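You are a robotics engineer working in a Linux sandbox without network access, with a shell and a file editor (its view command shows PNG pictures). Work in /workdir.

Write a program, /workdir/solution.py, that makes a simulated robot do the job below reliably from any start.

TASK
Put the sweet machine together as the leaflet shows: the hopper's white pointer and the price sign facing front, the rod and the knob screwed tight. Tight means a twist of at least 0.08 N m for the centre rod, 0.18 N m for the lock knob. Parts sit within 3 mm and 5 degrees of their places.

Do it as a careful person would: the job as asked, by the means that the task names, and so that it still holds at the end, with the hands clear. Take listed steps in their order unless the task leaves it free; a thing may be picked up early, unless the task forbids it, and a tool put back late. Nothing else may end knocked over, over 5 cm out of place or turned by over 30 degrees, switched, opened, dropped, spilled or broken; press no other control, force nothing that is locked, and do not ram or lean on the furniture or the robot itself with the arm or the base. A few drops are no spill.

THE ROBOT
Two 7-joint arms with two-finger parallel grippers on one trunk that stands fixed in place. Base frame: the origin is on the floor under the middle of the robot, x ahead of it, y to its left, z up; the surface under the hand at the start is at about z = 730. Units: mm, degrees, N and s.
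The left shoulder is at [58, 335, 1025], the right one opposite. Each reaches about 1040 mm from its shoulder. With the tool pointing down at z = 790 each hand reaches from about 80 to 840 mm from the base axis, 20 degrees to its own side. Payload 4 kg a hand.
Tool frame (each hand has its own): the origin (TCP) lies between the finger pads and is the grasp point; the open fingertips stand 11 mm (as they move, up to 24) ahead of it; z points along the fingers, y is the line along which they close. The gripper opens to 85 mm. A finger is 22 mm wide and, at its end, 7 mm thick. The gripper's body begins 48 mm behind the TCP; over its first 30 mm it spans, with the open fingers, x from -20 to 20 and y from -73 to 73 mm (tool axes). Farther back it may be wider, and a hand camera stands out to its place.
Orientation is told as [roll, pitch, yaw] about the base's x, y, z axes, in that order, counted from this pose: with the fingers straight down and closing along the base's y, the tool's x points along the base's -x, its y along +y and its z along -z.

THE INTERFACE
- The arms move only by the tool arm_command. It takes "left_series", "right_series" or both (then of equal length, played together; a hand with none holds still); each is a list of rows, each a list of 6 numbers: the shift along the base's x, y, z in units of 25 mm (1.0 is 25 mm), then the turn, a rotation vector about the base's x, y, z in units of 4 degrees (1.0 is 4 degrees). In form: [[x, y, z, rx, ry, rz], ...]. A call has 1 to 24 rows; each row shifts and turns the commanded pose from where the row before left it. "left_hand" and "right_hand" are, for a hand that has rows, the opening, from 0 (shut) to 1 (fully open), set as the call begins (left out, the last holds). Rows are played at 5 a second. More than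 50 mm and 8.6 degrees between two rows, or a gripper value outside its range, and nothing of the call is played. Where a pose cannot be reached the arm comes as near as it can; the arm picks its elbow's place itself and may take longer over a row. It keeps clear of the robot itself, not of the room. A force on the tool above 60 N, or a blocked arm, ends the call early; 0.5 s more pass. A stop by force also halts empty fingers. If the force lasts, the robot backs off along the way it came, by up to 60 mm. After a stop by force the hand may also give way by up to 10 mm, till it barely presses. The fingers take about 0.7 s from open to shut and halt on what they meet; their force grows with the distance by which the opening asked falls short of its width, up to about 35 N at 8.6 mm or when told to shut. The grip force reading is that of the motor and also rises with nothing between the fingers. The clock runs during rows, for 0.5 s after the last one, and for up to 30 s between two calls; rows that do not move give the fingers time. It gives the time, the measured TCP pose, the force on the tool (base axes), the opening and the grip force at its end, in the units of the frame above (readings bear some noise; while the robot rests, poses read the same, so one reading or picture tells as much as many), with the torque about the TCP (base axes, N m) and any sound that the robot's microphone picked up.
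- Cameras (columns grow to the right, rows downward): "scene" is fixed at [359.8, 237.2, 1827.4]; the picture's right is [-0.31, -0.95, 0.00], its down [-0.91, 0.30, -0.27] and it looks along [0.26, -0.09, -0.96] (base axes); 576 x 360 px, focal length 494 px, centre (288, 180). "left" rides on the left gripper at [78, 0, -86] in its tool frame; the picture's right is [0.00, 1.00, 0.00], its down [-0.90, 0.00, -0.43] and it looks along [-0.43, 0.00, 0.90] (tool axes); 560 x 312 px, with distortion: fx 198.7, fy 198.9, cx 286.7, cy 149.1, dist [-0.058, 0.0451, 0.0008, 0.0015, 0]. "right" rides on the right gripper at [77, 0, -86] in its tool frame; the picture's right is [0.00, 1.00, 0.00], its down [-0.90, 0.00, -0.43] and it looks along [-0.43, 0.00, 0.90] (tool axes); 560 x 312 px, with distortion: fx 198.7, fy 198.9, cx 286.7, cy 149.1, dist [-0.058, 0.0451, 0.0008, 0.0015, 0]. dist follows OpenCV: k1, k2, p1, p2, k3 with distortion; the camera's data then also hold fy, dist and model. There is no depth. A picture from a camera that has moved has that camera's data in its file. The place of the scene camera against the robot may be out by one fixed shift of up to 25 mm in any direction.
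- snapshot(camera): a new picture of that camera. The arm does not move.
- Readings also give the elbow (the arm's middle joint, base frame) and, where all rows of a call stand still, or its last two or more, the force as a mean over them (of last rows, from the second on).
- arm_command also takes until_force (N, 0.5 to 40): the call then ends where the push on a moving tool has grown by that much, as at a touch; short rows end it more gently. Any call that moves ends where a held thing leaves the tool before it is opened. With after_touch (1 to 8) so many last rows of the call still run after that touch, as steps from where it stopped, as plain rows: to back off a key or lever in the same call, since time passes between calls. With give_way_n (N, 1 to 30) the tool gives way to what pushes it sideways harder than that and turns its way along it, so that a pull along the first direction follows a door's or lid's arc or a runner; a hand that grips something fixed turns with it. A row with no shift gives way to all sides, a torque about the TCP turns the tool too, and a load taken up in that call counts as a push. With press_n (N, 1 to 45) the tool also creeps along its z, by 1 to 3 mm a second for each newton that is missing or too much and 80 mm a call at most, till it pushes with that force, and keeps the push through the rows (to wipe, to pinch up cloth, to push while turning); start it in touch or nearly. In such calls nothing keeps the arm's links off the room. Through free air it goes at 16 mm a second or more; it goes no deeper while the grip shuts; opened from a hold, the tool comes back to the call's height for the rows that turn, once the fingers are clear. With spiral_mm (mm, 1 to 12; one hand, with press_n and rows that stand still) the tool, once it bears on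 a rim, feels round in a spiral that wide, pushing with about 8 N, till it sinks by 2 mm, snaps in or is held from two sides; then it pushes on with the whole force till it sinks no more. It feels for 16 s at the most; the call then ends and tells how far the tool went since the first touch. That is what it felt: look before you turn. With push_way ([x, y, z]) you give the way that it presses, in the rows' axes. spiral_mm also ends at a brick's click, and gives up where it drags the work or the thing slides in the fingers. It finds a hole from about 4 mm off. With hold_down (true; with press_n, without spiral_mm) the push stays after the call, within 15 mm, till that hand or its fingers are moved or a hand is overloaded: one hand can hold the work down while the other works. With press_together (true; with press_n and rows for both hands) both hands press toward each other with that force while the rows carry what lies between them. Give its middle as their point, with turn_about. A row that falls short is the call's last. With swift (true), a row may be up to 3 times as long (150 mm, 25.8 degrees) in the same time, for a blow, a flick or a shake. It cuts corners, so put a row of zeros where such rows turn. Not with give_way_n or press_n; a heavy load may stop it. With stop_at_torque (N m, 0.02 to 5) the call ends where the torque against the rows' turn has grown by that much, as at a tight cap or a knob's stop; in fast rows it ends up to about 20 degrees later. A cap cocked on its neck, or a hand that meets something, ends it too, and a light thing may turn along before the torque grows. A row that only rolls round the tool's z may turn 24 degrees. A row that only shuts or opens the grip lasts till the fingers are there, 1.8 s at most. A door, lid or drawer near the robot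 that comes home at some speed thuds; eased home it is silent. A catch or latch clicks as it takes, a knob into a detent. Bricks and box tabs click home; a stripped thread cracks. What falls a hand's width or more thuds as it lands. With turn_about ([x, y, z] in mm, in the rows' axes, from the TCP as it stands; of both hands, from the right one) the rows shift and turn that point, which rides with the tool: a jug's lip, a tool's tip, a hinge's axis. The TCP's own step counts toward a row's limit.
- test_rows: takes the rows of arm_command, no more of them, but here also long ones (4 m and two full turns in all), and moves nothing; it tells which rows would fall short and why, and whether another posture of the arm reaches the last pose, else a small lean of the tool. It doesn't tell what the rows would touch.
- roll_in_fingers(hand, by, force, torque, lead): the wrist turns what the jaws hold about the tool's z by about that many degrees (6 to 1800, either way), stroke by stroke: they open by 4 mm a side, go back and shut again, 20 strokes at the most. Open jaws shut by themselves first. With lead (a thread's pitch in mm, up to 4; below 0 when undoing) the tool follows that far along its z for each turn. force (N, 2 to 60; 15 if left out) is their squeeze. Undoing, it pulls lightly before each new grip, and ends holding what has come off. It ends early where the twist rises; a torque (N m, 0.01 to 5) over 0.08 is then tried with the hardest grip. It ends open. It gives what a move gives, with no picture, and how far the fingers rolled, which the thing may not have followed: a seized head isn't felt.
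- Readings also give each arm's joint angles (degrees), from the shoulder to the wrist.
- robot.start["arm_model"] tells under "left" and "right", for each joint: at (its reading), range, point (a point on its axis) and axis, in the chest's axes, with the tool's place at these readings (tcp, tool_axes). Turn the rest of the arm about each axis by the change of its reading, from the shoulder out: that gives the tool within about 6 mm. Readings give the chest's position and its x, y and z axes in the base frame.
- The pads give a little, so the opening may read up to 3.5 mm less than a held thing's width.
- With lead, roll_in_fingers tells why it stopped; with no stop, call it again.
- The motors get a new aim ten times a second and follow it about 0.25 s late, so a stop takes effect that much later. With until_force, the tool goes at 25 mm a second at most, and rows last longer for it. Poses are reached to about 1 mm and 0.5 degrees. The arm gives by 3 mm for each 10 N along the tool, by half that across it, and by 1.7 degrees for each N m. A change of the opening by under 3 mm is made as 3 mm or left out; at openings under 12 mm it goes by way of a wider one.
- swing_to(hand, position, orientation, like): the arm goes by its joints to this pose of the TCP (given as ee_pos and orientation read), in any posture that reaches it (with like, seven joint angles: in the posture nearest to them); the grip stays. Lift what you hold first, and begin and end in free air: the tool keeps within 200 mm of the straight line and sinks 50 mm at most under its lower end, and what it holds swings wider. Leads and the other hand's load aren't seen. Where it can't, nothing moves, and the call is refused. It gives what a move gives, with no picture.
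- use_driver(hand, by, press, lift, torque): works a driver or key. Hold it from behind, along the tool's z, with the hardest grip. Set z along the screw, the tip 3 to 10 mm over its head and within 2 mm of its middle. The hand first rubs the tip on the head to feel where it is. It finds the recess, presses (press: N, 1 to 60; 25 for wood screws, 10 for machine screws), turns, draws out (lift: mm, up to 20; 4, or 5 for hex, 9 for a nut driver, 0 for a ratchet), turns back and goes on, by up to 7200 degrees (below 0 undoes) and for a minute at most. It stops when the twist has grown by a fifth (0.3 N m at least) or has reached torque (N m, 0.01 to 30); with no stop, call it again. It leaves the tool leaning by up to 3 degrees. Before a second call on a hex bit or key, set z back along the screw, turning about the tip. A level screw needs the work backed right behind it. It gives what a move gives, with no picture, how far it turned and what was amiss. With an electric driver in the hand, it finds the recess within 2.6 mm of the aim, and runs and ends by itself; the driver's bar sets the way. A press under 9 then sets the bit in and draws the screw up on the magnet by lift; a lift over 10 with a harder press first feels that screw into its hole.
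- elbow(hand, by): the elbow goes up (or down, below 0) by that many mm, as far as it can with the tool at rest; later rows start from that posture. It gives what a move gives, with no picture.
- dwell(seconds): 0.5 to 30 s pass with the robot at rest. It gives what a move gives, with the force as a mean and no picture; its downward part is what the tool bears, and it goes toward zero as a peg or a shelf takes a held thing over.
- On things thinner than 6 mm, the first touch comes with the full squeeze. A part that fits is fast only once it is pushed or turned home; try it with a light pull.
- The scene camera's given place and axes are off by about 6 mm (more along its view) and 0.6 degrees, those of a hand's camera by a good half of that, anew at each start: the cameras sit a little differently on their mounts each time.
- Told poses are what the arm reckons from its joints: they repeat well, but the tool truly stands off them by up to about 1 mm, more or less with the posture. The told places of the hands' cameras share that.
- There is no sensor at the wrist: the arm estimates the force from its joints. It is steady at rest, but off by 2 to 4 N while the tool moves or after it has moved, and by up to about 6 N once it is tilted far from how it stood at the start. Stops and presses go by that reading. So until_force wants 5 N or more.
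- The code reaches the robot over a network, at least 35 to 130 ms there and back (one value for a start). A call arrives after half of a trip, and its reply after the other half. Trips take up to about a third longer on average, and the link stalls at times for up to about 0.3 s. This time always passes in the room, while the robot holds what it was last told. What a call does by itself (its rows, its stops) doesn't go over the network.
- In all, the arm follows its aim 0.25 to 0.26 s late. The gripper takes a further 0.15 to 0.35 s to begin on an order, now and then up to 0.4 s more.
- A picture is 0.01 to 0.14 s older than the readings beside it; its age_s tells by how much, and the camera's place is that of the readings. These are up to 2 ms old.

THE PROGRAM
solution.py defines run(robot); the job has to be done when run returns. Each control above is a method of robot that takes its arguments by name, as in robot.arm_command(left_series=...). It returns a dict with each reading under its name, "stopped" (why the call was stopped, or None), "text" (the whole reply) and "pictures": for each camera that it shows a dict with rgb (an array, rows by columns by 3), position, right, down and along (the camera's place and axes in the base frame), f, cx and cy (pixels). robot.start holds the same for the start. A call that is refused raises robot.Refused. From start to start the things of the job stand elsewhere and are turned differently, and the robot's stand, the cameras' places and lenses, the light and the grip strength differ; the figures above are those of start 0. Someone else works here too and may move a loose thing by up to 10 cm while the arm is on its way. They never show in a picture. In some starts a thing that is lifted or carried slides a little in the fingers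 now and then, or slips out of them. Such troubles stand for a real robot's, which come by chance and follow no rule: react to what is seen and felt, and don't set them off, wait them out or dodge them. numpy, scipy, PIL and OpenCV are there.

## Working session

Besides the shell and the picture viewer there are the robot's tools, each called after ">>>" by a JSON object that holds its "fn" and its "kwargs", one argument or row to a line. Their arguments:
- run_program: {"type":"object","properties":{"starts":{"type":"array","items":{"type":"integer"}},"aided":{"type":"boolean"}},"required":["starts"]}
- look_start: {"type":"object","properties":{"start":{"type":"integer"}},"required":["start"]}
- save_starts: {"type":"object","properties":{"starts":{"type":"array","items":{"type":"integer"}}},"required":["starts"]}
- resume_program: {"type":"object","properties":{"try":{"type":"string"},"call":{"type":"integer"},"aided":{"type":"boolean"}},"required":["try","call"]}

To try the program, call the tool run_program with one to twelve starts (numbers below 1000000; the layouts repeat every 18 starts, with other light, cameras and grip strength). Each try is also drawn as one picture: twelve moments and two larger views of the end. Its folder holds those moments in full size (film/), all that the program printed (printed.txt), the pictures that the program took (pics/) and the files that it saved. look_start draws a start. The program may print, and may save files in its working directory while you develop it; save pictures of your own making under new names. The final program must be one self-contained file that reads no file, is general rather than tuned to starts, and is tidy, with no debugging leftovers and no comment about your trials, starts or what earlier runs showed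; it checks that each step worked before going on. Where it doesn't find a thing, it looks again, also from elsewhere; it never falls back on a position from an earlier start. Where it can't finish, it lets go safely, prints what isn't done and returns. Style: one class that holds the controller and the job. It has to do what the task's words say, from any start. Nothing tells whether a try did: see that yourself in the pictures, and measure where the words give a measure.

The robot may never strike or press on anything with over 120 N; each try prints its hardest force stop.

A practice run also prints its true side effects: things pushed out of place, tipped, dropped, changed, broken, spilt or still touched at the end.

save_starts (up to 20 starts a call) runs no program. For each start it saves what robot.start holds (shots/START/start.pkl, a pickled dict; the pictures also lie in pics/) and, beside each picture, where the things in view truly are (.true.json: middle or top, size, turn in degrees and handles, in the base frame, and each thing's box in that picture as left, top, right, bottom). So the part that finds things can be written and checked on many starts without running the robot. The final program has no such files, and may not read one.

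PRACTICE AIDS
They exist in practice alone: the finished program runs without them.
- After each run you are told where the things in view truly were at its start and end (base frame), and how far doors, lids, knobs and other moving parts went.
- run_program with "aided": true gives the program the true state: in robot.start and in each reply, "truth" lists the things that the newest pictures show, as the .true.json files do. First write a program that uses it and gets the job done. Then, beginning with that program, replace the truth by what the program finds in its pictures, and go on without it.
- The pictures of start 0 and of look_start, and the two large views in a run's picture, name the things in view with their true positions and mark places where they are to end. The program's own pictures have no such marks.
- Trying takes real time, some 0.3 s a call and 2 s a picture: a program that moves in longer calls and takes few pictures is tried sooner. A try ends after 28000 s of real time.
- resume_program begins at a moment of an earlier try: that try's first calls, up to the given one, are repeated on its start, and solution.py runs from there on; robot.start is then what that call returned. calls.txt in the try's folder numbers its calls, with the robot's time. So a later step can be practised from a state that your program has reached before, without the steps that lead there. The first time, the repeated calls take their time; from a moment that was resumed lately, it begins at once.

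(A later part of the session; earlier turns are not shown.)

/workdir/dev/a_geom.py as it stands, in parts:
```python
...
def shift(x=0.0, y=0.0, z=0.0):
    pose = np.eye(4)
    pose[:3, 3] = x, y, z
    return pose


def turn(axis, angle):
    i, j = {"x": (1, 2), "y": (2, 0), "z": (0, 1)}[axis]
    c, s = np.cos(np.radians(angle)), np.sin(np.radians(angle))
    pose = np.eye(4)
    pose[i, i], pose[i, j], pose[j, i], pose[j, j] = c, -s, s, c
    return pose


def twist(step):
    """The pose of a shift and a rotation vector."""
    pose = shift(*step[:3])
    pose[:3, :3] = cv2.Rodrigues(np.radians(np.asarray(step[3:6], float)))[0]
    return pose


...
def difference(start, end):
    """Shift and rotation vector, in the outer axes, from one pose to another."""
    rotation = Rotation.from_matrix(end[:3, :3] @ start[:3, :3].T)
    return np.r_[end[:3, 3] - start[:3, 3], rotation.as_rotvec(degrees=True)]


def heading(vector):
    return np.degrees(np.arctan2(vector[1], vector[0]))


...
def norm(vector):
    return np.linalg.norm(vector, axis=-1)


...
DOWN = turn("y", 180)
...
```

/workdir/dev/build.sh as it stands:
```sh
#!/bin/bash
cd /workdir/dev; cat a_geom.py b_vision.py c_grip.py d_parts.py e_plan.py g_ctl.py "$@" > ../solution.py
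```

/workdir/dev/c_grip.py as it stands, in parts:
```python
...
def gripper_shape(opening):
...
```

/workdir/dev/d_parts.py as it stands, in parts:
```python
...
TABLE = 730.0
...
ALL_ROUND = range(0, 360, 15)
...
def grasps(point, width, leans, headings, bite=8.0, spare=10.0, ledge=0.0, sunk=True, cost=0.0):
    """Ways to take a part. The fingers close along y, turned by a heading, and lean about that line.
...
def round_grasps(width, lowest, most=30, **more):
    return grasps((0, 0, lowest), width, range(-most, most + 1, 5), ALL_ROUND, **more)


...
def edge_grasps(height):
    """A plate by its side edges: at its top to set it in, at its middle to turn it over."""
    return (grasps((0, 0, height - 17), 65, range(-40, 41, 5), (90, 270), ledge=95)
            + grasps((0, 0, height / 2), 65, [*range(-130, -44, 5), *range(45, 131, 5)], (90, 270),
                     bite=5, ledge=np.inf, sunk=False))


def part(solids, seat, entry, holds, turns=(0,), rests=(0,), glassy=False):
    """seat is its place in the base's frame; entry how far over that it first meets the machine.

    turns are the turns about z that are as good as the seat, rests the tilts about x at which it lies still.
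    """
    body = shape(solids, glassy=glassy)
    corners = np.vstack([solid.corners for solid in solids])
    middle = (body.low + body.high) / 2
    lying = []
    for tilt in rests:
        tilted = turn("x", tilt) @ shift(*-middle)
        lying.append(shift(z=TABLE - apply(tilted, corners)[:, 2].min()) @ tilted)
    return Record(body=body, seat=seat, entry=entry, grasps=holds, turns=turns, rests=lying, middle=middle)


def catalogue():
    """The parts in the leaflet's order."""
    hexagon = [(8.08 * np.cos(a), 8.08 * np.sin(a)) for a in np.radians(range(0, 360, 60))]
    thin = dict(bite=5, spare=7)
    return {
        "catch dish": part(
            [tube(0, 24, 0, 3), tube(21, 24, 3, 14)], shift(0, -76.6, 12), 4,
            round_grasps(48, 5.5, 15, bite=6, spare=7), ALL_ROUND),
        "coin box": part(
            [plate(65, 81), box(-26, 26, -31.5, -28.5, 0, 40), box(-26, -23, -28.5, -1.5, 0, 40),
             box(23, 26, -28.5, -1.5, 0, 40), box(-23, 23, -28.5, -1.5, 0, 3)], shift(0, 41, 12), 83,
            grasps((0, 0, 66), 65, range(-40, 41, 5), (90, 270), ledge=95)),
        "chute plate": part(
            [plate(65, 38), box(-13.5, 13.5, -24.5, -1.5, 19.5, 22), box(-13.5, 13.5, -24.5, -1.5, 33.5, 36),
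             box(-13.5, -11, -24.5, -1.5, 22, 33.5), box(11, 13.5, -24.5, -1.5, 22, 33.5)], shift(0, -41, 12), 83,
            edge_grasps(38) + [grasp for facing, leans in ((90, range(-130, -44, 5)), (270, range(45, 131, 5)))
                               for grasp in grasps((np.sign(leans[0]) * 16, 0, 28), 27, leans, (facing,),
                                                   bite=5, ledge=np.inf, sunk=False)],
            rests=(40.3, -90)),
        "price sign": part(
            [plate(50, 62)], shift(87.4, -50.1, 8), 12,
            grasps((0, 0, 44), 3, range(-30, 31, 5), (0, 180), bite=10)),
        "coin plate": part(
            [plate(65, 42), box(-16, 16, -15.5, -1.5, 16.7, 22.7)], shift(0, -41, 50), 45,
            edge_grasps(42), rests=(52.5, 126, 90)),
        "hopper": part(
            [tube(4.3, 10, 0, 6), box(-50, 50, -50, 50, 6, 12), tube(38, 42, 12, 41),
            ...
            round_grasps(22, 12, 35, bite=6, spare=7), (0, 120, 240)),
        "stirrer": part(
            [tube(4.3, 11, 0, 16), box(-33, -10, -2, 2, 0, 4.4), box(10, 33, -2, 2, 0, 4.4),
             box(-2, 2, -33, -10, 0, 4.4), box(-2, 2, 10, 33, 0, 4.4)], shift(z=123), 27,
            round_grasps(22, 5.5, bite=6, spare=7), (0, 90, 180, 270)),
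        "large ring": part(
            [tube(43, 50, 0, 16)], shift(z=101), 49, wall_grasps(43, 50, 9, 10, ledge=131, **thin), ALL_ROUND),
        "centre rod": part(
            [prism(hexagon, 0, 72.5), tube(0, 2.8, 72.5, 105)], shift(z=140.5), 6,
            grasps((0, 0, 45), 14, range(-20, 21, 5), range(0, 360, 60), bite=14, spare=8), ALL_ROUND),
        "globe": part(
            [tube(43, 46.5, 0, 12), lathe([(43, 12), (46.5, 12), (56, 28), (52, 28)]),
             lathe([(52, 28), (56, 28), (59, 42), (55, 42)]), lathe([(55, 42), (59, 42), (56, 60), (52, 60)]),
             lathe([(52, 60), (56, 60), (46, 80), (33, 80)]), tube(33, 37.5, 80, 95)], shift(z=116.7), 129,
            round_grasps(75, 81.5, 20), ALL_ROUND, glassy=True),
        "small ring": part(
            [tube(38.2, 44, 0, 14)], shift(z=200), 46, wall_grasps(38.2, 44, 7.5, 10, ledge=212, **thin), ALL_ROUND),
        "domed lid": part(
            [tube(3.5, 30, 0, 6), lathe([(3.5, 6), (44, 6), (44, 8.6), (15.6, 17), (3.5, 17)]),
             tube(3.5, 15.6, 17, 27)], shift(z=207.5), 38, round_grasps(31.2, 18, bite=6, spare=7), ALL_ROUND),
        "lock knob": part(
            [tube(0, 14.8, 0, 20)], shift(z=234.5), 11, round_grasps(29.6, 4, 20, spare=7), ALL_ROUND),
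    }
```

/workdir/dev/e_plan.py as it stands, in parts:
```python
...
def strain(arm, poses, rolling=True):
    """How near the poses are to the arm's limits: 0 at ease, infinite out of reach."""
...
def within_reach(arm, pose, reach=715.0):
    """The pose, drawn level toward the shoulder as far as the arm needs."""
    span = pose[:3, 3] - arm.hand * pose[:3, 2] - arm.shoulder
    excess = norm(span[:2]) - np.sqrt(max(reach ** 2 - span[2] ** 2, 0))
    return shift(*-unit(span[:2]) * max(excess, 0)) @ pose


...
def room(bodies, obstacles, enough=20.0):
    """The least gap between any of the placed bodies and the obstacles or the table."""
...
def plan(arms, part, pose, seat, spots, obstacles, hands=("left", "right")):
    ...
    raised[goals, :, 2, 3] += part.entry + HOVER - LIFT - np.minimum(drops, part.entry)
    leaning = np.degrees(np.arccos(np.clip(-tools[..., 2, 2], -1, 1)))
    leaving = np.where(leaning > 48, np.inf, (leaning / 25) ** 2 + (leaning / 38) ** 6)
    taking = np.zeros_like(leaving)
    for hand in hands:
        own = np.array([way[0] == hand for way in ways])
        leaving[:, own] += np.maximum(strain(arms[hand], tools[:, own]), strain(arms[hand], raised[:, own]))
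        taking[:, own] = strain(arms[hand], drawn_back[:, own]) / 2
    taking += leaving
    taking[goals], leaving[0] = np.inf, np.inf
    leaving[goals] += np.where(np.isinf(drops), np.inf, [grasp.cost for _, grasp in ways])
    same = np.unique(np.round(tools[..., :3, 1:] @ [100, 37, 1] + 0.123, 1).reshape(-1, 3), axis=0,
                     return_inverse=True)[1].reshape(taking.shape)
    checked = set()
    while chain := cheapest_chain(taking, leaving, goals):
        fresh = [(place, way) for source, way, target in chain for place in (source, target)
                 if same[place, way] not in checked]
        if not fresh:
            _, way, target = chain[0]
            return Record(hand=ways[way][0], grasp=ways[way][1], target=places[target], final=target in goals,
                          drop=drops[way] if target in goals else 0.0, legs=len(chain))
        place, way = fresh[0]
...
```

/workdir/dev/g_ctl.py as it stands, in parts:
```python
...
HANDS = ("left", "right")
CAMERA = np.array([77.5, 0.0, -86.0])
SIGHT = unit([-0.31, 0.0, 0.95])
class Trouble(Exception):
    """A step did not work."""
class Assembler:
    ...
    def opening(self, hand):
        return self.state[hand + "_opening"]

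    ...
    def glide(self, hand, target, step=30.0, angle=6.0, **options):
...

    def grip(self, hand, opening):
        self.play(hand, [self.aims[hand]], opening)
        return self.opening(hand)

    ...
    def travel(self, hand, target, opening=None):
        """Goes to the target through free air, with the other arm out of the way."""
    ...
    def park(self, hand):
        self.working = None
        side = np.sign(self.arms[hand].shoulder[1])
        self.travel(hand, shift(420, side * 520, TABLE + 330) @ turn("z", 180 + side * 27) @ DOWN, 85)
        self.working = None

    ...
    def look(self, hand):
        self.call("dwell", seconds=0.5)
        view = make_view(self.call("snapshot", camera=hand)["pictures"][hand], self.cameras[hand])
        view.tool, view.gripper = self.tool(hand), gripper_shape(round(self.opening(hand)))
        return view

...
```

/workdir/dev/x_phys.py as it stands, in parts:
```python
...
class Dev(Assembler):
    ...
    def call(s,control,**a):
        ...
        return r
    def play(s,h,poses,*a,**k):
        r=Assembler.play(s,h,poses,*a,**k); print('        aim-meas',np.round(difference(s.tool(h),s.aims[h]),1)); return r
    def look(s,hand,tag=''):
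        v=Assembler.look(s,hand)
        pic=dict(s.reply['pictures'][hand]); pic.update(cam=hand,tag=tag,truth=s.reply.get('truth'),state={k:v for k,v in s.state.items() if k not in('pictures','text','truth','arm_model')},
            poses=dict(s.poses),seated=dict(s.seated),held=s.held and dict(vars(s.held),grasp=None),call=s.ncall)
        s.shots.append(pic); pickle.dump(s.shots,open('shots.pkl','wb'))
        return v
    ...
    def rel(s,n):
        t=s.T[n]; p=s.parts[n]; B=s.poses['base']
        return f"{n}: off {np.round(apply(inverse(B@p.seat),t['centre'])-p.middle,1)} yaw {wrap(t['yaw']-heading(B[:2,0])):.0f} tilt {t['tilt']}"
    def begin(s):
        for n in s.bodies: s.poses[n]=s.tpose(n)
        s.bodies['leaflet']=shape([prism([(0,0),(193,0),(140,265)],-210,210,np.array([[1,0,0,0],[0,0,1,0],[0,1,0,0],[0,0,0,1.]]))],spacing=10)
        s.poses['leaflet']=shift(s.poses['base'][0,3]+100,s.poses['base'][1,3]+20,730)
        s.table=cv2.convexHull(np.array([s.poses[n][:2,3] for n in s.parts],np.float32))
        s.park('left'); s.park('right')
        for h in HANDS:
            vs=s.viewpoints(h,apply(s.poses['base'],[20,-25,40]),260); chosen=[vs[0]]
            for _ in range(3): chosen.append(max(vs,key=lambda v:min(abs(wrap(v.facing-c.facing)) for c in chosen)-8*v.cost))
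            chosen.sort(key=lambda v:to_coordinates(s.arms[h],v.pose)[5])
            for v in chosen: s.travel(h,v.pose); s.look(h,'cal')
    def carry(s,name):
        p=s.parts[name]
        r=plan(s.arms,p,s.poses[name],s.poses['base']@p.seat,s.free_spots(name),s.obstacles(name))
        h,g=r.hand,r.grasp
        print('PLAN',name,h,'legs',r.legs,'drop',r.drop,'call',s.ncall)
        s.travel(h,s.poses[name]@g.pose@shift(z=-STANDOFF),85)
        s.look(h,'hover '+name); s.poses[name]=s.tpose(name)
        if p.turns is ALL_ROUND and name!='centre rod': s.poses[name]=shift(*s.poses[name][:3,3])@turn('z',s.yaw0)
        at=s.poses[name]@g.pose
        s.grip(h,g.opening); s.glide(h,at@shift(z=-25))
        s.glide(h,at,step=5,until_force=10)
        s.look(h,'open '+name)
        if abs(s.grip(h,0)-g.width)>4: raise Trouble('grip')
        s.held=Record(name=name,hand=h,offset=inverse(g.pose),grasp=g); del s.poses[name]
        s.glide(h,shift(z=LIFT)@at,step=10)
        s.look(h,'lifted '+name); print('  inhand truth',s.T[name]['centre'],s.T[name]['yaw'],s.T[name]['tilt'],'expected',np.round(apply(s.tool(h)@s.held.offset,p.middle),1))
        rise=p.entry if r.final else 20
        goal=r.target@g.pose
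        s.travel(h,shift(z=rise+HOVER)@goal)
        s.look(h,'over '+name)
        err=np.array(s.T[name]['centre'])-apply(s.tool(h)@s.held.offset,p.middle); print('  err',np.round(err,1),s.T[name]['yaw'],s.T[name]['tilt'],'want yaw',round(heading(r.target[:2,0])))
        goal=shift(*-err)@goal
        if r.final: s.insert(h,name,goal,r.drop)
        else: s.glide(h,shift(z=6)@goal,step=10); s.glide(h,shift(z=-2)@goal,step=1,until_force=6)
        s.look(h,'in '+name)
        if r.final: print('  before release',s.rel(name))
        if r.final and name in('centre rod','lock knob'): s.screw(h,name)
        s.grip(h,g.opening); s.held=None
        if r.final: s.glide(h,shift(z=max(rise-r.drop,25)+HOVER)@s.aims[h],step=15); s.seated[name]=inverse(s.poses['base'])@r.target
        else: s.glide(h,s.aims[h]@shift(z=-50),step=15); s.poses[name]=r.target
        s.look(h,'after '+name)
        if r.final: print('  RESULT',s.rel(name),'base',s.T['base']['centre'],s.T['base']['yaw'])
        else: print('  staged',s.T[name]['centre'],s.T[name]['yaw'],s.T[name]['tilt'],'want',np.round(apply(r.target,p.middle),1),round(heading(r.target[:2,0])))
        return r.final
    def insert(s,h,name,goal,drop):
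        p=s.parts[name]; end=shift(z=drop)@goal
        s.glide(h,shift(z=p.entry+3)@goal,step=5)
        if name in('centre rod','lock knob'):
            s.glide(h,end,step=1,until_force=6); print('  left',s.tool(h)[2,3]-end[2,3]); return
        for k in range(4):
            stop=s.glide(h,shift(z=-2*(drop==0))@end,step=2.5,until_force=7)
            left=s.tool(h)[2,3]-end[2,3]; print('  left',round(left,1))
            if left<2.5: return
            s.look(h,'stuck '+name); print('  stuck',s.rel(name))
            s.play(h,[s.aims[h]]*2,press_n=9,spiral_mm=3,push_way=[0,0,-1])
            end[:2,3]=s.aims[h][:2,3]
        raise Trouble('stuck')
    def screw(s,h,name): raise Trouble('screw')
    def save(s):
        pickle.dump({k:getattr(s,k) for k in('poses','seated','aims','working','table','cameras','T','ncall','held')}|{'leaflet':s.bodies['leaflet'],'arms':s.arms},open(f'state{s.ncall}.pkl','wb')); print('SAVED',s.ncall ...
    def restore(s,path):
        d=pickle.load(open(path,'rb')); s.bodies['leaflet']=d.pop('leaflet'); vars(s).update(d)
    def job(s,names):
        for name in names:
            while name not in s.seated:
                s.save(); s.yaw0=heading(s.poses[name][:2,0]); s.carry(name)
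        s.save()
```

>>> {"fn": "resume_program", "kwargs": {
  "try": "011_start1",
  "call": 323,
  "aided": true
}}

```text
start 1: the program ran to its end; ended at 728 s after 86 calls; force stops 0; side effects: sm rod is still touched; picture: runs/012_start1/film.png
truly, at the start (base frame, mm): sweet machine base middle [564.0, -105.0, 805.0], turned -91.0 degrees; coin box middle [432.0, -198.0, 770.0], turned -102.0 degrees; catch dish middle [356.0, -153.0, 737.0], turned 78.0 degrees; chute plate middle [343.0, -233.0, 739.0], turned 5.0 degrees; coin plate middle [403.0, -507.0, 739.0], turned 78.0 degrees; price sign middle [538.0, -448.0, 768.0], turned -107.0 degrees; hopper middle [654.0, 263.0, 750.0], turned 0.0 degrees; dosing wheel middle [448.0, -309.0, 741.0], turned -117.0 degrees; stirrer middle [408.0, -19.0, 738.0], turned -69.0 degrees; large ring middle [403.0, 296.0, 738.0], turned 179.0 degrees; globe middle [565.0, 98.0, 777.0], turned -139.0 degrees; small ring middle [406.0, 116.0, 737.0], turned 94.0 degrees; domed lid middle [595.0, -282.0, 743.0], turned -101.0 degrees; centre rod middle [589.0, -464.0, 789.0], turned -107.0 degrees; lock knob middle [422.0, -111.0, 740.0], turned -73.0 degrees; parts block middle [519.0, -442.0, 743.0], turned -107.0 degrees
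truly, at the end (base frame, mm): sweet machine base middle [564.0, -105.0, 805.0], turned -91.0 degrees; coin box middle [617.0, -77.0, 782.0], turned -91.0 degrees; catch dish middle [514.0, -74.0, 749.0], turned -76.0 degrees; chute plate middle [538.0, -74.0, 761.0], turned -91.0 degrees; coin plate middle [543.0, -74.0, 801.0], turned -91.0 degrees; price sign middle [538.0, -162.0, 769.0], turned -91.0 degrees; hopper middle [583.0, -75.0, 839.0], turned -91.0 degrees; dosing wheel middle [590.0, -75.0, 842.0], turned -90.0 degrees; stirrer middle [590.0, -75.0, 861.0], turned -92.0 degrees; large ring middle [591.0, -76.0, 839.0], turned -91.0 degrees; globe middle [565.0, 98.0, 777.0], turned -139.0 degrees; small ring middle [406.0, 116.0, 737.0], turned 94.0 degrees; domed lid middle [595.0, -282.0, 743.0], turned -101.0 degrees; centre rod middle [590.0, -76.0, 923.0], turned -69.0 degrees; lock knob middle [422.0, -111.0, 740.0], turned -73.0 degrees; leaflet middle [834.0, -140.0, 863.0], turned -101.0 degrees
1, 147.4] [0.01, 0.14, -0.08] 13.6
centre rod: off [ 1.3 -0.   0. ] yaw 0 tilt 0 {'name': 'sweet machine base', 'centre': [564.0, -105.0, 805.0], 'size': [172.0, 162.0, 150.0], 'yaw': -91.0, 'tilt': 0, 'foot_top_z': [730.0, 880.0]}
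   #364 t=712.1 arm_command n=1 {} -> [591.1, -76.2, 940.1] F[0.2, -0.5, -1.3] M[0.1, 0.07, -0.16] o=13.6 q=[28, 42, 7, 62, -5, 74, -51]  
        aim-meas [-0.1  0.1  0.   0.1  0.1  0.2]
6 [0.0, -0.1, 150.3] [0.09, 0.06, -0.12] 13.6
   #366 t=713.9 arm_command n=1 {} -> [591.2, -76.1, 940.1] F[0.5, -0.8, -0.6] M[0.13, 0.1, -0.09] o=13.6 q=[28, 42, 6, 62, -4, 74, -49]  
        aim-meas [ 0.  -0.1  0.   0.  -0.  -0. ]
7 [0.0, -0.1, 153.3] [0.13, 0.11, -0.06] 13.6
   #368 t=715.8 arm_command n=1 {} -> [591.2, -76.1, 940.1] F[0.5, -1.3, -0.7] M[0.17, 0.06, -0.06] o=13.6 q=[28, 42, 5, 62, -4, 74, -46]  
        aim-meas [ 0.  0.  0.  0. -0. -0.]
8 [0.0, -0.1, 156.4] [0.2, 0.07, -0.01] 13.6
centre rod: off [ 1.3 -0.   0. ] yaw 7 tilt 0 {'name': 'sweet machine base', 'centre': [564.0, -105.0, 805.0], 'size': [172.0, 162.0, 150.0], 'yaw': -91.0, 'tilt': 0, 'foot_top_z': [730.0, 880.0]}
   #372 t=718.8 arm_command n=1 {} -> [591.1, -75.9, 939.9] F[0.6, -1.9, -0.8] M[0.2, 0.08, -0.06] o=13.6 q=[27, 42, 4, 62, -3, 74, -43]  
        aim-meas [ 0.1 -0.2  0.2  0.  -0.   0.1]
9 [0.0, -0.1, 159.3] [0.19, 0.08, -0.04] 13.6
   #374 t=720.6 arm_command n=1 {} -> [591.1, -75.9, 939.9] F[0.1, -1.6, -1.0] M[0.13, -0.04, -0.02] o=13.6 q=[27, 42, 4, 62, -3, 74, -41]  
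        aim-meas [ 0.  0.  0.  0. -0. -0.]
10 [0.0, -0.1, 162.3] [0.13, -0.03, 0.02] 13.6
   #376 t=722.4 arm_command n=1 {} -> [591.1, -75.8, 939.9] F[-0.9, -0.6, -0.9] M[0.17, -0.15, -0.07] o=13.6 q=[27, 42, 3, 62, -2, 74, -38]  
        aim-meas [ 0.  -0.1  0.   0.  -0.  -0.1]
11 [0.0, -0.1, 165.5] [0.16, -0.14, -0.05] 13.6
centre rod: off [ 1.3 -0.   0. ] yaw 16 tilt 0 {'name': 'sweet machine base', 'centre': [564.0, -105.0, 805.0], 'size': [172.0, 162.0, 150.0], 'yaw': -91.0, 'tilt': 0, 'foot_top_z': [730.0, 880.0]}
   #380 t=725.4 arm_command n=1 {} -> [591.2, -75.8, 939.9] F[-0.3, -0.9, 0.2] M[0.1, -0.15, -0.06] o=13.6 q=[26, 42, 2, 62, -2, 74, -35]  
        aim-meas [-0.1  0.   0.   0.  -0.  -0. ]
12 [0.0, -0.1, 168.5] [0.1, -0.14, -0.05] 13.6
   #382 t=727.2 arm_command n=1 {} -> [591.2, -75.7, 939.9] F[-1.1, -0.1, 0.6] M[-0.06, -0.19, 0.01] o=13.6 q=[26, 42, 2, 62, -1, 74, -32]  
        aim-meas [-0.1 -0.1  0.   0.  -0.  -0.1]
13 [0.0, -0.1, 171.6] [-0.04, -0.18, 0.0] 13.6
```

```bash
cd /workdir; cut -c1-250 runs/012_start1/printed.txt | sed "s/arm_command/ac/; s/'size.*'yaw'/yaw/" | grep -v "aim-meas" | awk '/#3(2[4-9]|30)/ || !/^   #/' | head -70
```

```text
orientation [-0.3, 0.7, -139.2]
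0 [-0.1, -0.2, 155.6] [-0.18, -0.06, 0.17] 13.6
1 [-0.1, -0.2, 153.8] [-0.19, -0.14, 0.16] 13.6
centre rod: off [ 0.3 -0.   0. ] yaw 5 tilt 0 {'name': 'sweet machine base', 'centre': [564.0, -105.0, 805.0], yaw: -91.0, 'tilt': 0, 'foot_top_z': [730.0, 880.0]}
2 [-0.1, -0.2, 151.8] [-0.19, -0.11, 0.13] 13.6
3 [-0.1, -0.2, 149.8] [-0.18, -0.07, 0.13] 13.6
centre rod: off [ 0.3 -0.   0. ] yaw 1 tilt 0 {'name': 'sweet machine base', 'centre': [564.0, -105.0, 805.0], yaw: -91.0, 'tilt': 0, 'foot_top_z': [730.0, 880.0]}
4 [-0.1, -0.2, 147.9] [-0.17, -0.11, 0.2] 13.6
5 [-0.1, -0.2, 146.0] [-0.1, -0.03, 0.25] 13.9
centre rod: off [ 0.3 -0.   0. ] yaw 0 tilt 0 {'name': 'sweet machine base', 'centre': [564.0, -105.0, 805.0], yaw: -91.0, 'tilt': 0, 'foot_top_z': [730.0, 880.0]}
   #324 t=679.8 ac n=1 {} -> [591.4, -76.4, 940.1] F[0.8, -0.6, 0.4] M[0.05, -0.02, 0.35] o=13.9 q=[29, 42, 8, 62, -6, 74, -57]  
6 [-0.1, -0.2, 144.2] [0.04, -0.04, 0.32] 13.9
   #326 t=681.6 ac n=1 {} -> [591.4, -76.5, 940.1] F[0.6, -0.4, 0.2] M[-0.05, -0.06, 0.32] o=14.5 q=[29, 42, 8, 63, -6, 74, -59]  
7 [-0.1, -0.2, 141.9] [-0.06, -0.05, 0.29] 14.5
centre rod: off [ 0.3 -0.   0. ] yaw 0 tilt 0 {'name': 'sweet machine base', 'centre': [564.0, -105.0, 805.0], yaw: -91.0, 'tilt': 0, 'foot_top_z': [730.0, 880.0]}
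   #330 t=684.6 ac n=1 {} -> [591.4, -76.6, 940.1] F[0.4, -0.2, 0.3] M[-0.08, -0.08, 0.36] o=14.5 q=[29, 42, 9, 63, -6, 74, -61]  
8 [-0.1, -0.2, 139.8] [-0.08, -0.09, 0.36] 14.5
9 [-0.1, -0.2, 137.9] [-0.07, -0.1, 0.35] 14.8
centre rod: off [ 1.3 -0.   0. ] yaw 0 tilt 0 {'name': 'sweet machine base', 'centre': [564.0, -105.0, 805.0], yaw: -91.0, 'tilt': 0, 'foot_top_z': [730.0, 880.0]}
10 [-0.1, -0.2, 135.9] [-0.07, -0.21, 0.29] 14.8
11 [-0.1, -0.2, 133.9] [-0.09, -0.22, 0.3] 14.8
centre rod: off [ 1.3 -0.   0. ] yaw 0 tilt 0 {'name': 'sweet machine base', 'centre': [564.0, -105.0, 805.0], yaw: -91.0, 'tilt': 0, 'foot_top_z': [730.0, 880.0]}
12 [-0.1, -0.2, 131.8] [-0.05, -0.22, 0.2] 15.1
13 [-0.1, -0.2, 130.0] [-0.03, -0.2, 0.1] 15.1
centre rod: off [ 0.3 -0.   0. ] yaw 0 tilt 0 {'name': 'sweet machine base', 'centre': [564.0, -105.0, 805.0], yaw: -91.0, 'tilt': 0, 'foot_top_z': [730.0, 880.0]}
0 [0.0, -0.2, 132.5] [0.05, -0.01, -0.11] 15.1
1 [0.0, -0.2, 135.6] [0.14, 0.06, -0.03] 14.8
2 [0.0, -0.2, 138.5] [0.26, -0.08, 0.02] 14.8
centre rod: off [ 0.3 -0.   0. ] yaw 0 tilt 0 {'name': 'sweet machine base', 'centre': [564.0, -105.0, 805.0], yaw: -91.0, 'tilt': 0, 'foot_top_z': [730.0, 880.0]}
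3 [0.0, -0.2, 141.5] [0.17, -0.07, -0.01] 14.5
4 [0.0, -0.1, 144.6] [0.08, 0.04, 0.02] 13.9
5 [0.0, -0.1, 147.4] [0.01, 0.14, -0.08] 13.6
centre rod: off [ 1.3 -0.   0. ] yaw 0 tilt 0 {'name': 'sweet machine base', 'centre': [564.0, -105.0, 805.0], yaw: -91.0, 'tilt': 0, 'foot_top_z': [730.0, 880.0]}
6 [0.0, -0.1, 150.3] [0.09, 0.06, -0.12] 13.6
7 [0.0, -0.1, 153.3] [0.13, 0.11, -0.06] 13.6
8 [0.0, -0.1, 156.4] [0.2, 0.07, -0.01] 13.6
centre rod: off [ 1.3 -0.   0. ] yaw 7 tilt 0 {'name': 'sweet machine base', 'centre': [564.0, -105.0, 805.0], yaw: -91.0, 'tilt': 0, 'foot_top_z': [730.0, 880.0]}
9 [0.0, -0.1, 159.3] [0.19, 0.08, -0.04] 13.6
10 [0.0, -0.1, 162.3] [0.13, -0.03, 0.02] 13.6
11 [0.0, -0.1, 165.5] [0.16, -0.14, -0.05] 13.6
centre rod: off [ 1.3 -0.   0. ] yaw 16 tilt 0 {'name': 'sweet machine base', 'centre': [564.0, -105.0, 805.0], yaw: -91.0, 'tilt': 0, 'foot_top_z': [730.0, 880.0]}
12 [0.0, -0.1, 168.5] [0.1, -0.14, -0.05] 13.6
13 [0.0, -0.1, 171.6] [-0.04, -0.18, 0.0] 13.6
```

```bash
cd /workdir; cut -c1-330 runs/012_start1/printed.txt | sed "s/arm_command/ac/; s/'size.*'yaw'/yaw/" | grep -v "aim-meas" | head -14
```

```text
   #298 t=648.0 ac n=10 {'stop_at_torque': 0.05} -> [590.6, -76.4, 939.8] F[0.0, 1.1, -0.8] M[-0.29, -0.03, 0.05] o=21.5 q=[18, 43, -14, 63, 9, 74, 26]  
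   #299 t=650.4 ac n=10 {'stop_at_torque': 0.05} -> [591.2, -76.8, 940.1] F[-0.5, -0.8, 0.4] M[-0.03, -0.2, 0.01] o=21.5 q=[25, 42, 0, 63, -1, 73, -29] stopped in row 10 (right hand): the torque grew by the amount asked; the commanded pose is 
   #300 t=653.4 ac n=10 {'stop_at_torque': 0.08} -> [591.2, -76.8, 940.2] F[-0.2, 0.3, 0.1] M[-0.2, -0.03, 0.13] o=21.5 q=[16, 43, -18, 62, 12, 74, 42]  
   #301 t=655.6 ac n=10 {'stop_at_torque': 0.08} -> [591.4, -76.6, 940.0] F[-0.5, -0.6, -0.1] M[0.06, -0.02, 0.04] o=21.5 q=[20, 43, -9, 63, 6, 73, 11] stopped in row 6 (right hand): the torque grew by the amount asked; the commanded pose is  
   #302 t=658.1 ac n=10 {'stop_at_torque': 0.12} -> [591.6, -76.9, 940.3] F[0.2, 0.8, 0.7] M[-0.24, 0.01, 0.12] o=21.5 q=[12, 45, -28, 62, 19, 75, 83]  
   #303 t=660.9 ac n=10 {'stop_at_torque': 0.12} -> [591.3, -76.7, 940.1] F[-0.6, 2.0, -0.1] M[-0.43, -0.16, 0.09] o=21.5 q=[20, 42, -9, 63, 6, 73, 11]  
orientation [-0.3, 0.7, -139.2]
   #304 t=663.6 ac n=11 {} -> [591.3, -76.6, 940.3] F[0.0, 0.5, -0.3] M[-0.2, -0.12, 0.06] o=22.0 q=[27, 42, 5, 62, -3, 74, -45]  
   #305 t=664.8 ac n=1 {'right_hand': 0.0} -> [591.4, -76.2, 940.1] F[0.9, 1.6, -0.2] M[-0.19, -0.11, 0.05] o=13.6 q=[27, 42, 5, 62, -4, 74, -45]  
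   #306 t=665.5 ac n=1 {} -> [591.4, -76.2, 940.1] F[0.5, 0.8, -1.4] M[-0.19, -0.07, 0.19] o=13.6 q=[28, 42, 5, 62, -4, 74, -47]  
0 [-0.1, -0.2, 155.6] [-0.18, -0.06, 0.17] 13.6
   #308 t=667.4 ac n=1 {} -> [591.4, -76.2, 940.1] F[-0.1, 0.4, -1.1] M[-0.19, -0.12, 0.2] o=13.6 q=[28, 42, 6, 62, -4, 74, -48]  
1 [-0.1, -0.2, 153.8] [-0.19, -0.14, 0.16] 13.6
centre rod: off [ 0.3 -0.   0. ] yaw 5 tilt 0 {'name': 'sweet machine base', 'centre': [564.0, -105.0, 805.0], yaw: -91.0, 'tilt': 0, 'foot_top_z': [730.0, 880.0]}
```

```bash
cd /workdir; python - <<'E'
s=open('/workdir/dev/d_parts.py').read()
old=s[s.index("            edge_grasps(38) + [grasp"):s.index('            rests=(40.3, -90)),')]
s=s.replace(old,'''            edge_grasps(38) + grasps((-16, 0, 28), 27, range(-130, -39, 5), (90,), **spout)
            + grasps((16, 0, 28), 27, range(40, 131, 5), (270,), **spout),
''').replace("    thin = dict(bite=5, spare=7)\n","    thin = dict(bite=5, spare=7)\n    spout = dict(bite=5, spare=6, ledge=50, sunk=False)\n")
s=s.replace("round_grasps(75, 81.5, 20)","round_grasps(75, 83, 20)")
s=s.replace("def part(solids, seat, entry, holds, turns=(0,), rests=(0,), glassy=False):","def part(solids, seat, entry, holds, turns=(0,), rests=(0,), glassy=False, torque=None):")
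s=s.replace("rests=lying, middle=middle)","rests=lying, middle=middle,\n                  torque=torque)")
s=s.replace("shift(z=140.5), 6,","shift(z=140.5), 10,").replace("range(-20, 21, 5), range(0, 360, 60), bite=14, spare=8), ALL_ROUND)","range(-30, 31, 5), range(0, 360, 60), bite=14, spare=8), ALL_ROUND, torque=0.17)")
s=s.replace("round_grasps(29.6, 4, 20, spare=7), ALL_ROUND)","round_grasps(29.6, 3, 30, spare=7), ALL_ROUND, torque=0.3)")
open('/workdir/dev/d_parts.py','w').write(s)
s=open('/workdir/dev/e_plan.py').read()
s=s.replace('''    taking += leaving
''','''    taking += leaving
    if part.torque:
        for angle, hand in itertools.product((-65, 65), hands):
            own = np.ix_(goals, [way[0] == hand for way in ways])
            leaving[own] += strain(arms[hand], shift(z=6) @ about(seat[:3, 3], angle) @ tools[own]) / 2
''')
open('/workdir/dev/e_plan.py','w').write(s)
s=open('/workdir/dev/a_geom.py').read()
s=s.replace('''def twist(step):''','''def about(point, angle):
    """A turn about the upright line through the point."""
    return shift(*point) @ turn("z", angle) @ shift(*-point)


def twist(step):''')
open('/workdir/dev/a_geom.py','w').write(s)
s=open('/workdir/dev/g_ctl.py').read()
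s=s.replace('''    def grip(self, hand, opening):''','''    def rest(self, hand):
        """Lets the arm come to rest and counts further moves from where it truly stands."""
        self.call("dwell", seconds=0.5)
        self.aims[hand] = self.tool(hand)

    def settle(self, hand, target, within=0.4):
        """Brings the tool onto a near target in free air, as exactly as it goes."""
        for _ in range(4):
            error = difference(self.tool(hand), target)
            if norm(error[:3]) < within and norm(error[3:]) < within:
                return
            self.glide(hand, target, step=10)
            self.rest(hand)

    def grip(self, hand, opening):''')
s=s.replace('''        self.call("dwell", seconds=0.5)
        view = make_view''','''        self.rest(hand)
        view = make_view''')
s+='''
    def swing_of(self, hand, axis):
        """The turns about the axis, from the tool's pose, between which the hand can go; a multiple of 60 apart."""
        tool, load, obstacles = self.tool(hand), gripper_shape(50), self.obstacles()
        ends = []
        for way in (-10, 10):
            angle = 0
            while abs(angle) < 300:
                pose = about(axis, angle + way) @ tool
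                if strain(self.arms[hand], pose) > 2.6 or room([(load, shift(z=8) @ pose)], obstacles, 5.0) < 3:
                    break
                angle += way
            ends.append(angle)
        stroke = min((ends[1] - ends[0]) // 60 * 60, 240)
        if not stroke:
            raise Trouble("no room to turn")
        first = np.clip(stroke / 2, ends[0] + stroke, ends[1])
        return first, first - stroke

    def turn_hand(self, hand, start, axis, angles, sink=0.0, step=8.0, **options):
        """Turns the tool, from its start pose, between two angles about the upright axis."""
        count = max(1, int(np.ceil(abs(angles[1] - angles[0]) / step)))
        return self.play(hand, [shift(z=-sink * share) @ about(axis, angles[0] + (angles[1] - angles[0]) * share) @ start
                                for share in np.arange(1, count + 1) / count], **options)
'''
open('/workdir/dev/g_ctl.py','w').write(s)
s=open('/workdir/dev/x_phys.py').read()
s=s.replace("""    def play(s,h,poses,*a,**k):
        r=Assembler.play(s,h,poses,*a,**k); print('        aim-meas',np.round(difference(s.tool(h),s.aims[h]),1)); return r
""","")
s=s.replace("        s.park('left'); s.park('right')\n        for h in HANDS:\n","""        for h in HANDS:
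            pic=dict(s.robot.start['pictures'][h]); pic.update(cam=h,tag='start',truth=s.robot.start.get('truth'),state={k:v for k,v in s.state.items() if k not in('pictures','text','truth','arm_model')}); s.shots.append(pic)
        s.park('right')
        for h in HANDS:
            sg=1 if h=='left' else -1
            for x,y in((650,560),(480,420),(650,260),(480,100)):
                s.travel(h,within_reach(s.arms[h],shift(x,sg*y,TABLE)@turn('z',90*sg)@turn('y',18)@DOWN@shift(*-(CAMERA+430*SIGHT)))); s.look(h,'survey')
""")
s=s.replace("s.grip(h,g.opening); s.glide(h,at@shift(z=-25))\n","s.grip(h,g.opening); s.glide(h,at@shift(z=-25)); s.rest(h)\n")
s=s.replace("        s.look(h,'open '+name)\n","        s.rest(h); s.settle(h,at,0.7)\n")
s=s.replace("        s.look(h,'in '+name)\n        if r.final: print('  before release',s.rel(name))\n","")
s=s.replace("        s.glide(h,shift(z=p.entry+3)@goal,step=5)\n","        s.settle(h,shift(z=p.entry+4)@goal)\n")
s=s.replace("""            s.glide(h,end,step=1,until_force=6); print('  left',s.tool(h)[2,3]-end[2,3]); return""","""            for k in range(3):
                s.glide(h,end,step=1,until_force=6); left=s.tool(h)[2,3]-end[2,3]; print('  left',left)
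                if left<p.entry-2: return
                s.play(h,[s.aims[h]]*2,press_n=8,spiral_mm=3,push_way=[0,0,-1]); end[:2,3]=s.aims[h][:2,3]
            raise Trouble('stuck')""")
s=s.replace("    def screw(s,h,name): raise Trouble('screw')\n","""    def screw(s,h,name):
        s.look(h,'on '+name); print('  on',s.rel(name))
        p=s.parts[name]; g=s.held.grasp
        start=shift(z=-0.6)@s.tool(h); axis=(start@s.held.offset)[:3,3]
        first,last=s.swing_of(h,axis); print('  swing',first,last)
        s.turn_hand(h,start,axis,(0,first)); total=0
        while total<3000:
            sink=(first-last)/360
            stop=s.turn_hand(h,start,axis,(first,last),sink,stop_at_torque=p.torque)
            if stop:
                now=first-(heading((about(axis,first)@start)[:2,1])-heading(s.tool(h)[:2,1])+10)%360+10
                print('  stopped at',total+first-now); s.look(h,'screwed '+name); print(s.rel(name),s.T['base']['yaw'])
                s.probe(h,name,axis)
                return
            total+=first-last; start=shift(z=-sink)@start
            s.grip(h,g.width+12); s.turn_hand(h,start,axis,(last,first),step=20,swift=True); s.rest(h); s.settle(h,about(axis,first)@start,0.8); s.grip(h,0)
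        raise Trouble('never tight')
    def probe(s,h,name,axis):
        for k in range(4):
            s.turn_hand(h,s.aims[h],axis,(0,-2)); s.rest(h); print('   probe',s.state[h+'_orientation'],s.state[h+'_moment'],s.opening(h))
        s.look(h,'probed '+name); print(s.rel(name),s.T['base']['yaw'])
""")
s=s.replace("""        s.look(h,'over '+name)
""","""        s.look(h,'over '+name)
        if s.opening(h)<g.width-4: print('LOST',name,s.T[name]); raise Trouble('lost')
""")
open('/workdir/dev/x_phys.py','w').write(s)
E
cat > dev/x_run.py <<'E'
def probe(s,h,name,axis):
    for k in range(14):
        s.turn_hand(h,s.aims[h],axis,(0,-2)); s.rest(h); print('   probe',s.state[h+'_orientation'],s.state[h+'_moment'],s.opening(h))
        if k%3==1: s.look(h,'probed '+name); print(s.rel(name),s.T['base']['yaw'],s.rel('centre rod'),s.rel('domed lid'))
Dev.probe=probe
def run(robot):
    np.set_printoptions(suppress=True)
    d=Dev(robot); d.restore('/workdir/runs/011_start1/state409.pkl')
    for h in HANDS: d.aims[h]=d.tool(h)
    for n in('small ring','domed lid','centre rod'): d.seated[n]=d.parts[n].seat
    p=d.parts['lock knob']; p.grasps=[g for g in p.grasps if abs(g.pose[2,2])<0.95]
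    d.job(list(d.parts))
E
dev/build.sh x_phys.py x_run.py; python -c "import solution"; export OMP_NUM_THREADS=1; timeout 550 python tmp/p.py "[4,3]"
```

```text
start 4 [631. -67.] -94.0
   coin box right legs 1 (5, 388, 27, -38) (5, 657, 65, -29) drop 18 [671. -70.] 0.1
   chute plate left legs 1 (45, 704, 46, 79) (45, 475, 32, -44) drop 23 [590. -64.] 0.1
   price sign right legs 1 (5, 569, 56, -41) (5, 546, 47, -106) drop 0 [ 575. -151.] 0.1
   coin plate left legs 2 (36, 498, 32, -55) (37, 571, 40, -111) drop 0 [ 455. -200.] 0.3
   coin plate right legs 1 (38, 350, 38, -14) (15, 680, 87, 153) drop 22 [590. -64.] 0.1
   hopper left legs 1 (10, 612, 65, -6) (10, 652, 66, 115) drop 0 [631. -67.] 0.4
   dosing wheel right legs 1 (10, 692, 61, 7) (10, 597, 52, 19) drop 0 [631. -67.] 0.1
   globe left legs 1 (20, 664, 63, 78) (20, 627, 52, 1) drop 0 [631. -67.] 0.0
   domed lid right legs 1 (5, 561, 43, 18) (5, 659, 77, 1) drop 0 [631. -67.] 0.0
   lock knob right legs 1 (5, 483, 38, 124) (5, 664, 79, 1) drop 0 [631. -67.] 0.5
start 3 [731. -42.] -94.0
   coin box right legs 1 (20, 630, 69, 118) (20, 681, 57, -35) drop 18 [771. -45.] 0.0
   chute plate right legs 1 (40, 598, 77, 32) (0, 708, 82, 150) drop 64 [690. -39.] 0.1
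   price sign right legs 1 (10, 627, 62, 79) (10, 679, 76, 60) drop 0 [ 675. -126.] 0.0
   coin plate NO PLAN 0.1
   hopper left legs 2 (0, 661, 64, -10) (0, 555, 47, 66) drop 0 [520. -30.] 0.4
   hopper right legs 1 (15, 622, 64, -122) (15, 655, 58, 37) drop 0 [731. -42.] 0.2
   dosing wheel right legs 1 (30, 723, 49, -8) (30, 584, 28, -28) drop 0 [731. -42.] 0.1
   stirrer right legs 1 (10, 655, 52, -5) (10, 695, 71, 2) drop 0 [731. -42.] 0.2
   large ring left legs 2 (0, 557, 46, -120) (0, 565, 47, -80) drop 0 [525. 110.] 0.3
   large ring right legs 1 (10, 606, 44, 25) (10, 680, 71, -44) drop 22 [731. -42.] 0.3
   centre rod right legs 1 (25, 562, 31, -59) (25, 629, 46, 3) drop 0 [731. -42.] 0.0
   globe left legs 2 (10, 673, 61, 0) (10, 542, 54, 113) drop 0 [525. 110.] 0.0
   globe right legs 1 (20, 634, 63, 96) (20, 659, 58, 3) drop 0 [731. -42.] 0.0
   small ring NO PLAN 0.0
   domed lid right legs 1 (20, 600, 34, 35) (20, 668, 62, 3) drop 0 [731. -42.] 0.0
   lock knob NO PLAN 0.0
```

>>> {"fn": "resume_program", "kwargs": {
  "try": "011_start1",
  "call": 409,
  "aided": true
}}

```text
start 1: the program ran to its end; ended at 930 s after 106 calls; force stops 0; side effects: none; picture: runs/013_start1/film.png
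truly, at the start (base frame, mm): sweet machine base middle [564.0, -105.0, 805.0], turned -91.0 degrees; coin box middle [432.0, -198.0, 770.0], turned -102.0 degrees; catch dish middle [356.0, -153.0, 737.0], turned 78.0 degrees; chute plate middle [343.0, -233.0, 739.0], turned 5.0 degrees; coin plate middle [403.0, -507.0, 739.0], turned 78.0 degrees; price sign middle [538.0, -448.0, 768.0], turned -107.0 degrees; hopper middle [654.0, 263.0, 750.0], turned 0.0 degrees; dosing wheel middle [448.0, -309.0, 741.0], turned -117.0 degrees; stirrer middle [408.0, -19.0, 738.0], turned -69.0 degrees; large ring middle [403.0, 296.0, 738.0], turned 179.0 degrees; globe middle [565.0, 98.0, 777.0], turned -139.0 degrees; small ring middle [406.0, 116.0, 737.0], turned 94.0 degrees; domed lid middle [595.0, -282.0, 743.0], turned -101.0 degrees; centre rod middle [589.0, -464.0, 789.0], turned -107.0 degrees; lock knob middle [422.0, -111.0, 740.0], turned -73.0 degrees; parts block middle [519.0, -442.0, 743.0], turned -107.0 degrees
truly, at the end (base frame, mm): sweet machine base middle [565.0, -105.0, 805.0], turned -91.0 degrees; catch dish middle [515.0, -74.0, 749.0], turned -76.0 degrees; chute plate middle [538.0, -74.0, 761.0], turned -91.0 degrees; coin plate middle [543.0, -74.0, 801.0], turned -91.0 degrees; price sign middle [538.0, -161.0, 769.0], turned -91.0 degrees; hopper middle [583.0, -75.0, 839.0], turned -91.0 degrees; dosing wheel middle [590.0, -75.0, 842.0], turned -90.0 degrees; stirrer middle [590.0, -75.0, 861.0], turned -91.0 degrees; large ring middle [591.0, -75.0, 839.0], turned -91.0 degrees; globe middle [589.0, -76.0, 894.0], turned -93.0 degrees; small ring middle [588.0, -76.0, 937.0], turned -93.0 degrees; domed lid middle [590.0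, -76.0, 951.0], turned -88.0 degrees; centre rod middle [590.0, -75.0, 923.0], turned -66.0 degrees; lock knob middle [590.0, -75.0, 978.0], turned -3.0 degrees; leaflet middle [834.0, -140.0, 863.0], turned -101.0 degrees; red tape gun middle [511.0, 619.0, 759.0], turned 10.0 degrees
, 0.32] o=28.7 q=[45, 43, 21, 56, 5, 82, -92]  
   probe [0.2, 20.3, 118.0] [-0.18, -0.29, 0.31] 28.7
   #490 t=909.6 arm_command n=1 {} -> [588.1, -70.7, 996.5] F[-1.7, 0.0, 0.6] M[-0.23, -0.2, 0.3] o=28.7 q=[45, 43, 22, 55, 5, 84, -94]  
   probe [0.2, 20.3, 115.9] [-0.23, -0.21, 0.28] 28.7
   #492 t=911.4 arm_command n=1 {} -> [588.1, -70.6, 996.5] F[-1.4, 0.8, 0.8] M[-0.31, -0.18, 0.27] o=28.7 q=[45, 44, 22, 54, 4, 85, -95]  
   probe [0.2, 20.3, 114.1] [-0.31, -0.2, 0.27] 28.7
lock knob: off [ 0.3 -0.   3.5] yaw 101 tilt 0 -91.0 centre rod: off [ 0.3 -0.   0. ] yaw 25 tilt 0 domed lid: off [ 1.3 -0.   0. ] yaw 3 tilt 0
   #496 t=914.4 arm_command n=1 {} -> [588.3, -70.5, 996.5] F[-1.0, 0.3, 0.5] M[-0.19, -0.13, 0.24] o=28.7 q=[45, 45, 22, 53, 4, 86, -97]  
   probe [0.2, 20.3, 112.0] [-0.21, -0.13, 0.23] 28.7
   #498 t=916.2 arm_command n=1 {} -> [588.5, -70.4, 996.5] F[-1.3, -0.3, 0.4] M[-0.17, -0.14, 0.21] o=28.7 q=[45, 45, 23, 51, 3, 87, -98]  
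   probe [0.2, 20.3, 110.0] [-0.15, -0.15, 0.2] 28.7
   #500 t=918.1 arm_command n=1 {} -> [588.6, -70.3, 996.7] F[-1.4, 0.1, 0.3] M[-0.17, -0.21, 0.25] o=28.7 q=[45, 46, 23, 50, 3, 89, -100]  
   probe [0.2, 20.3, 107.9] [-0.18, -0.22, 0.25] 28.7
lock knob: off [ 0.3 -0.   3.5] yaw 94 tilt 0 -91.0 centre rod: off [ 0.3 -0.   0. ] yaw 25 tilt 0 domed lid: off [ 1.3 -0.   0. ] yaw 3 tilt 0
   #504 t=921.1 arm_command n=1 {} -> [588.7, -70.3, 996.7] F[-1.0, 0.1, 0.4] M[-0.18, -0.21, 0.3] o=28.7 q=[44, 47, 23, 49, 2, 90, -101]  
   probe [0.1, 20.3, 105.8] [-0.18, -0.22, 0.3] 28.7
   #506 t=922.9 arm_command n=1 {} -> [588.9, -70.3, 996.7] F[-1.3, 0.1, 0.9] M[-0.13, -0.19, 0.26] o=28.7 q=[44, 47, 24, 48, 2, 91, -103]  
   probe [0.1, 20.3, 104.0] [-0.15, -0.19, 0.25] 28.7
   #508 t=924.7 arm_command n=1 {} -> [589.1, -70.2, 996.7] F[-1.5, 0.7, 1.6] M[-0.21, -0.21, 0.23] o=28.7 q=[44, 48, 24, 46, 1, 93, -104]  
   probe [0.1, 20.3, 101.9] [-0.21, -0.23, 0.22] 28.7
lock knob: off [ 0.3 -0.   3.5] yaw 88 tilt 0 -91.0 centre rod: off [ 0.3 -0.   0. ] yaw 25 tilt 0 domed lid: off [ 1.3 -0.   0. ] yaw 3 tilt 0
   #512 t=928.0 arm_command n=1 {'right_hand': 0.5129411764705882} -> [589.1, -70.2, 996.7] F[-1.6, 0.7, 0.9] M[-0.22, -0.23, 0.21] o=43.2 q=[44, 48, 24, 46, 1, 93, -104]  
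   #513 t=929.2 arm_command n=3 {} -> [588.7, -69.6, 1032.1] F[0.1, 0.2, -2.7] M[-0.19, -0.12, 0.12] o=43.2 q=[43, 48, 24, 40, 1, 99, -103]  
  RESULT lock knob: off [ 0.3 -0.   3.5] yaw 88 tilt 0 base [565.0, -105.0, 805.0] -91.0
SAVED 515
```

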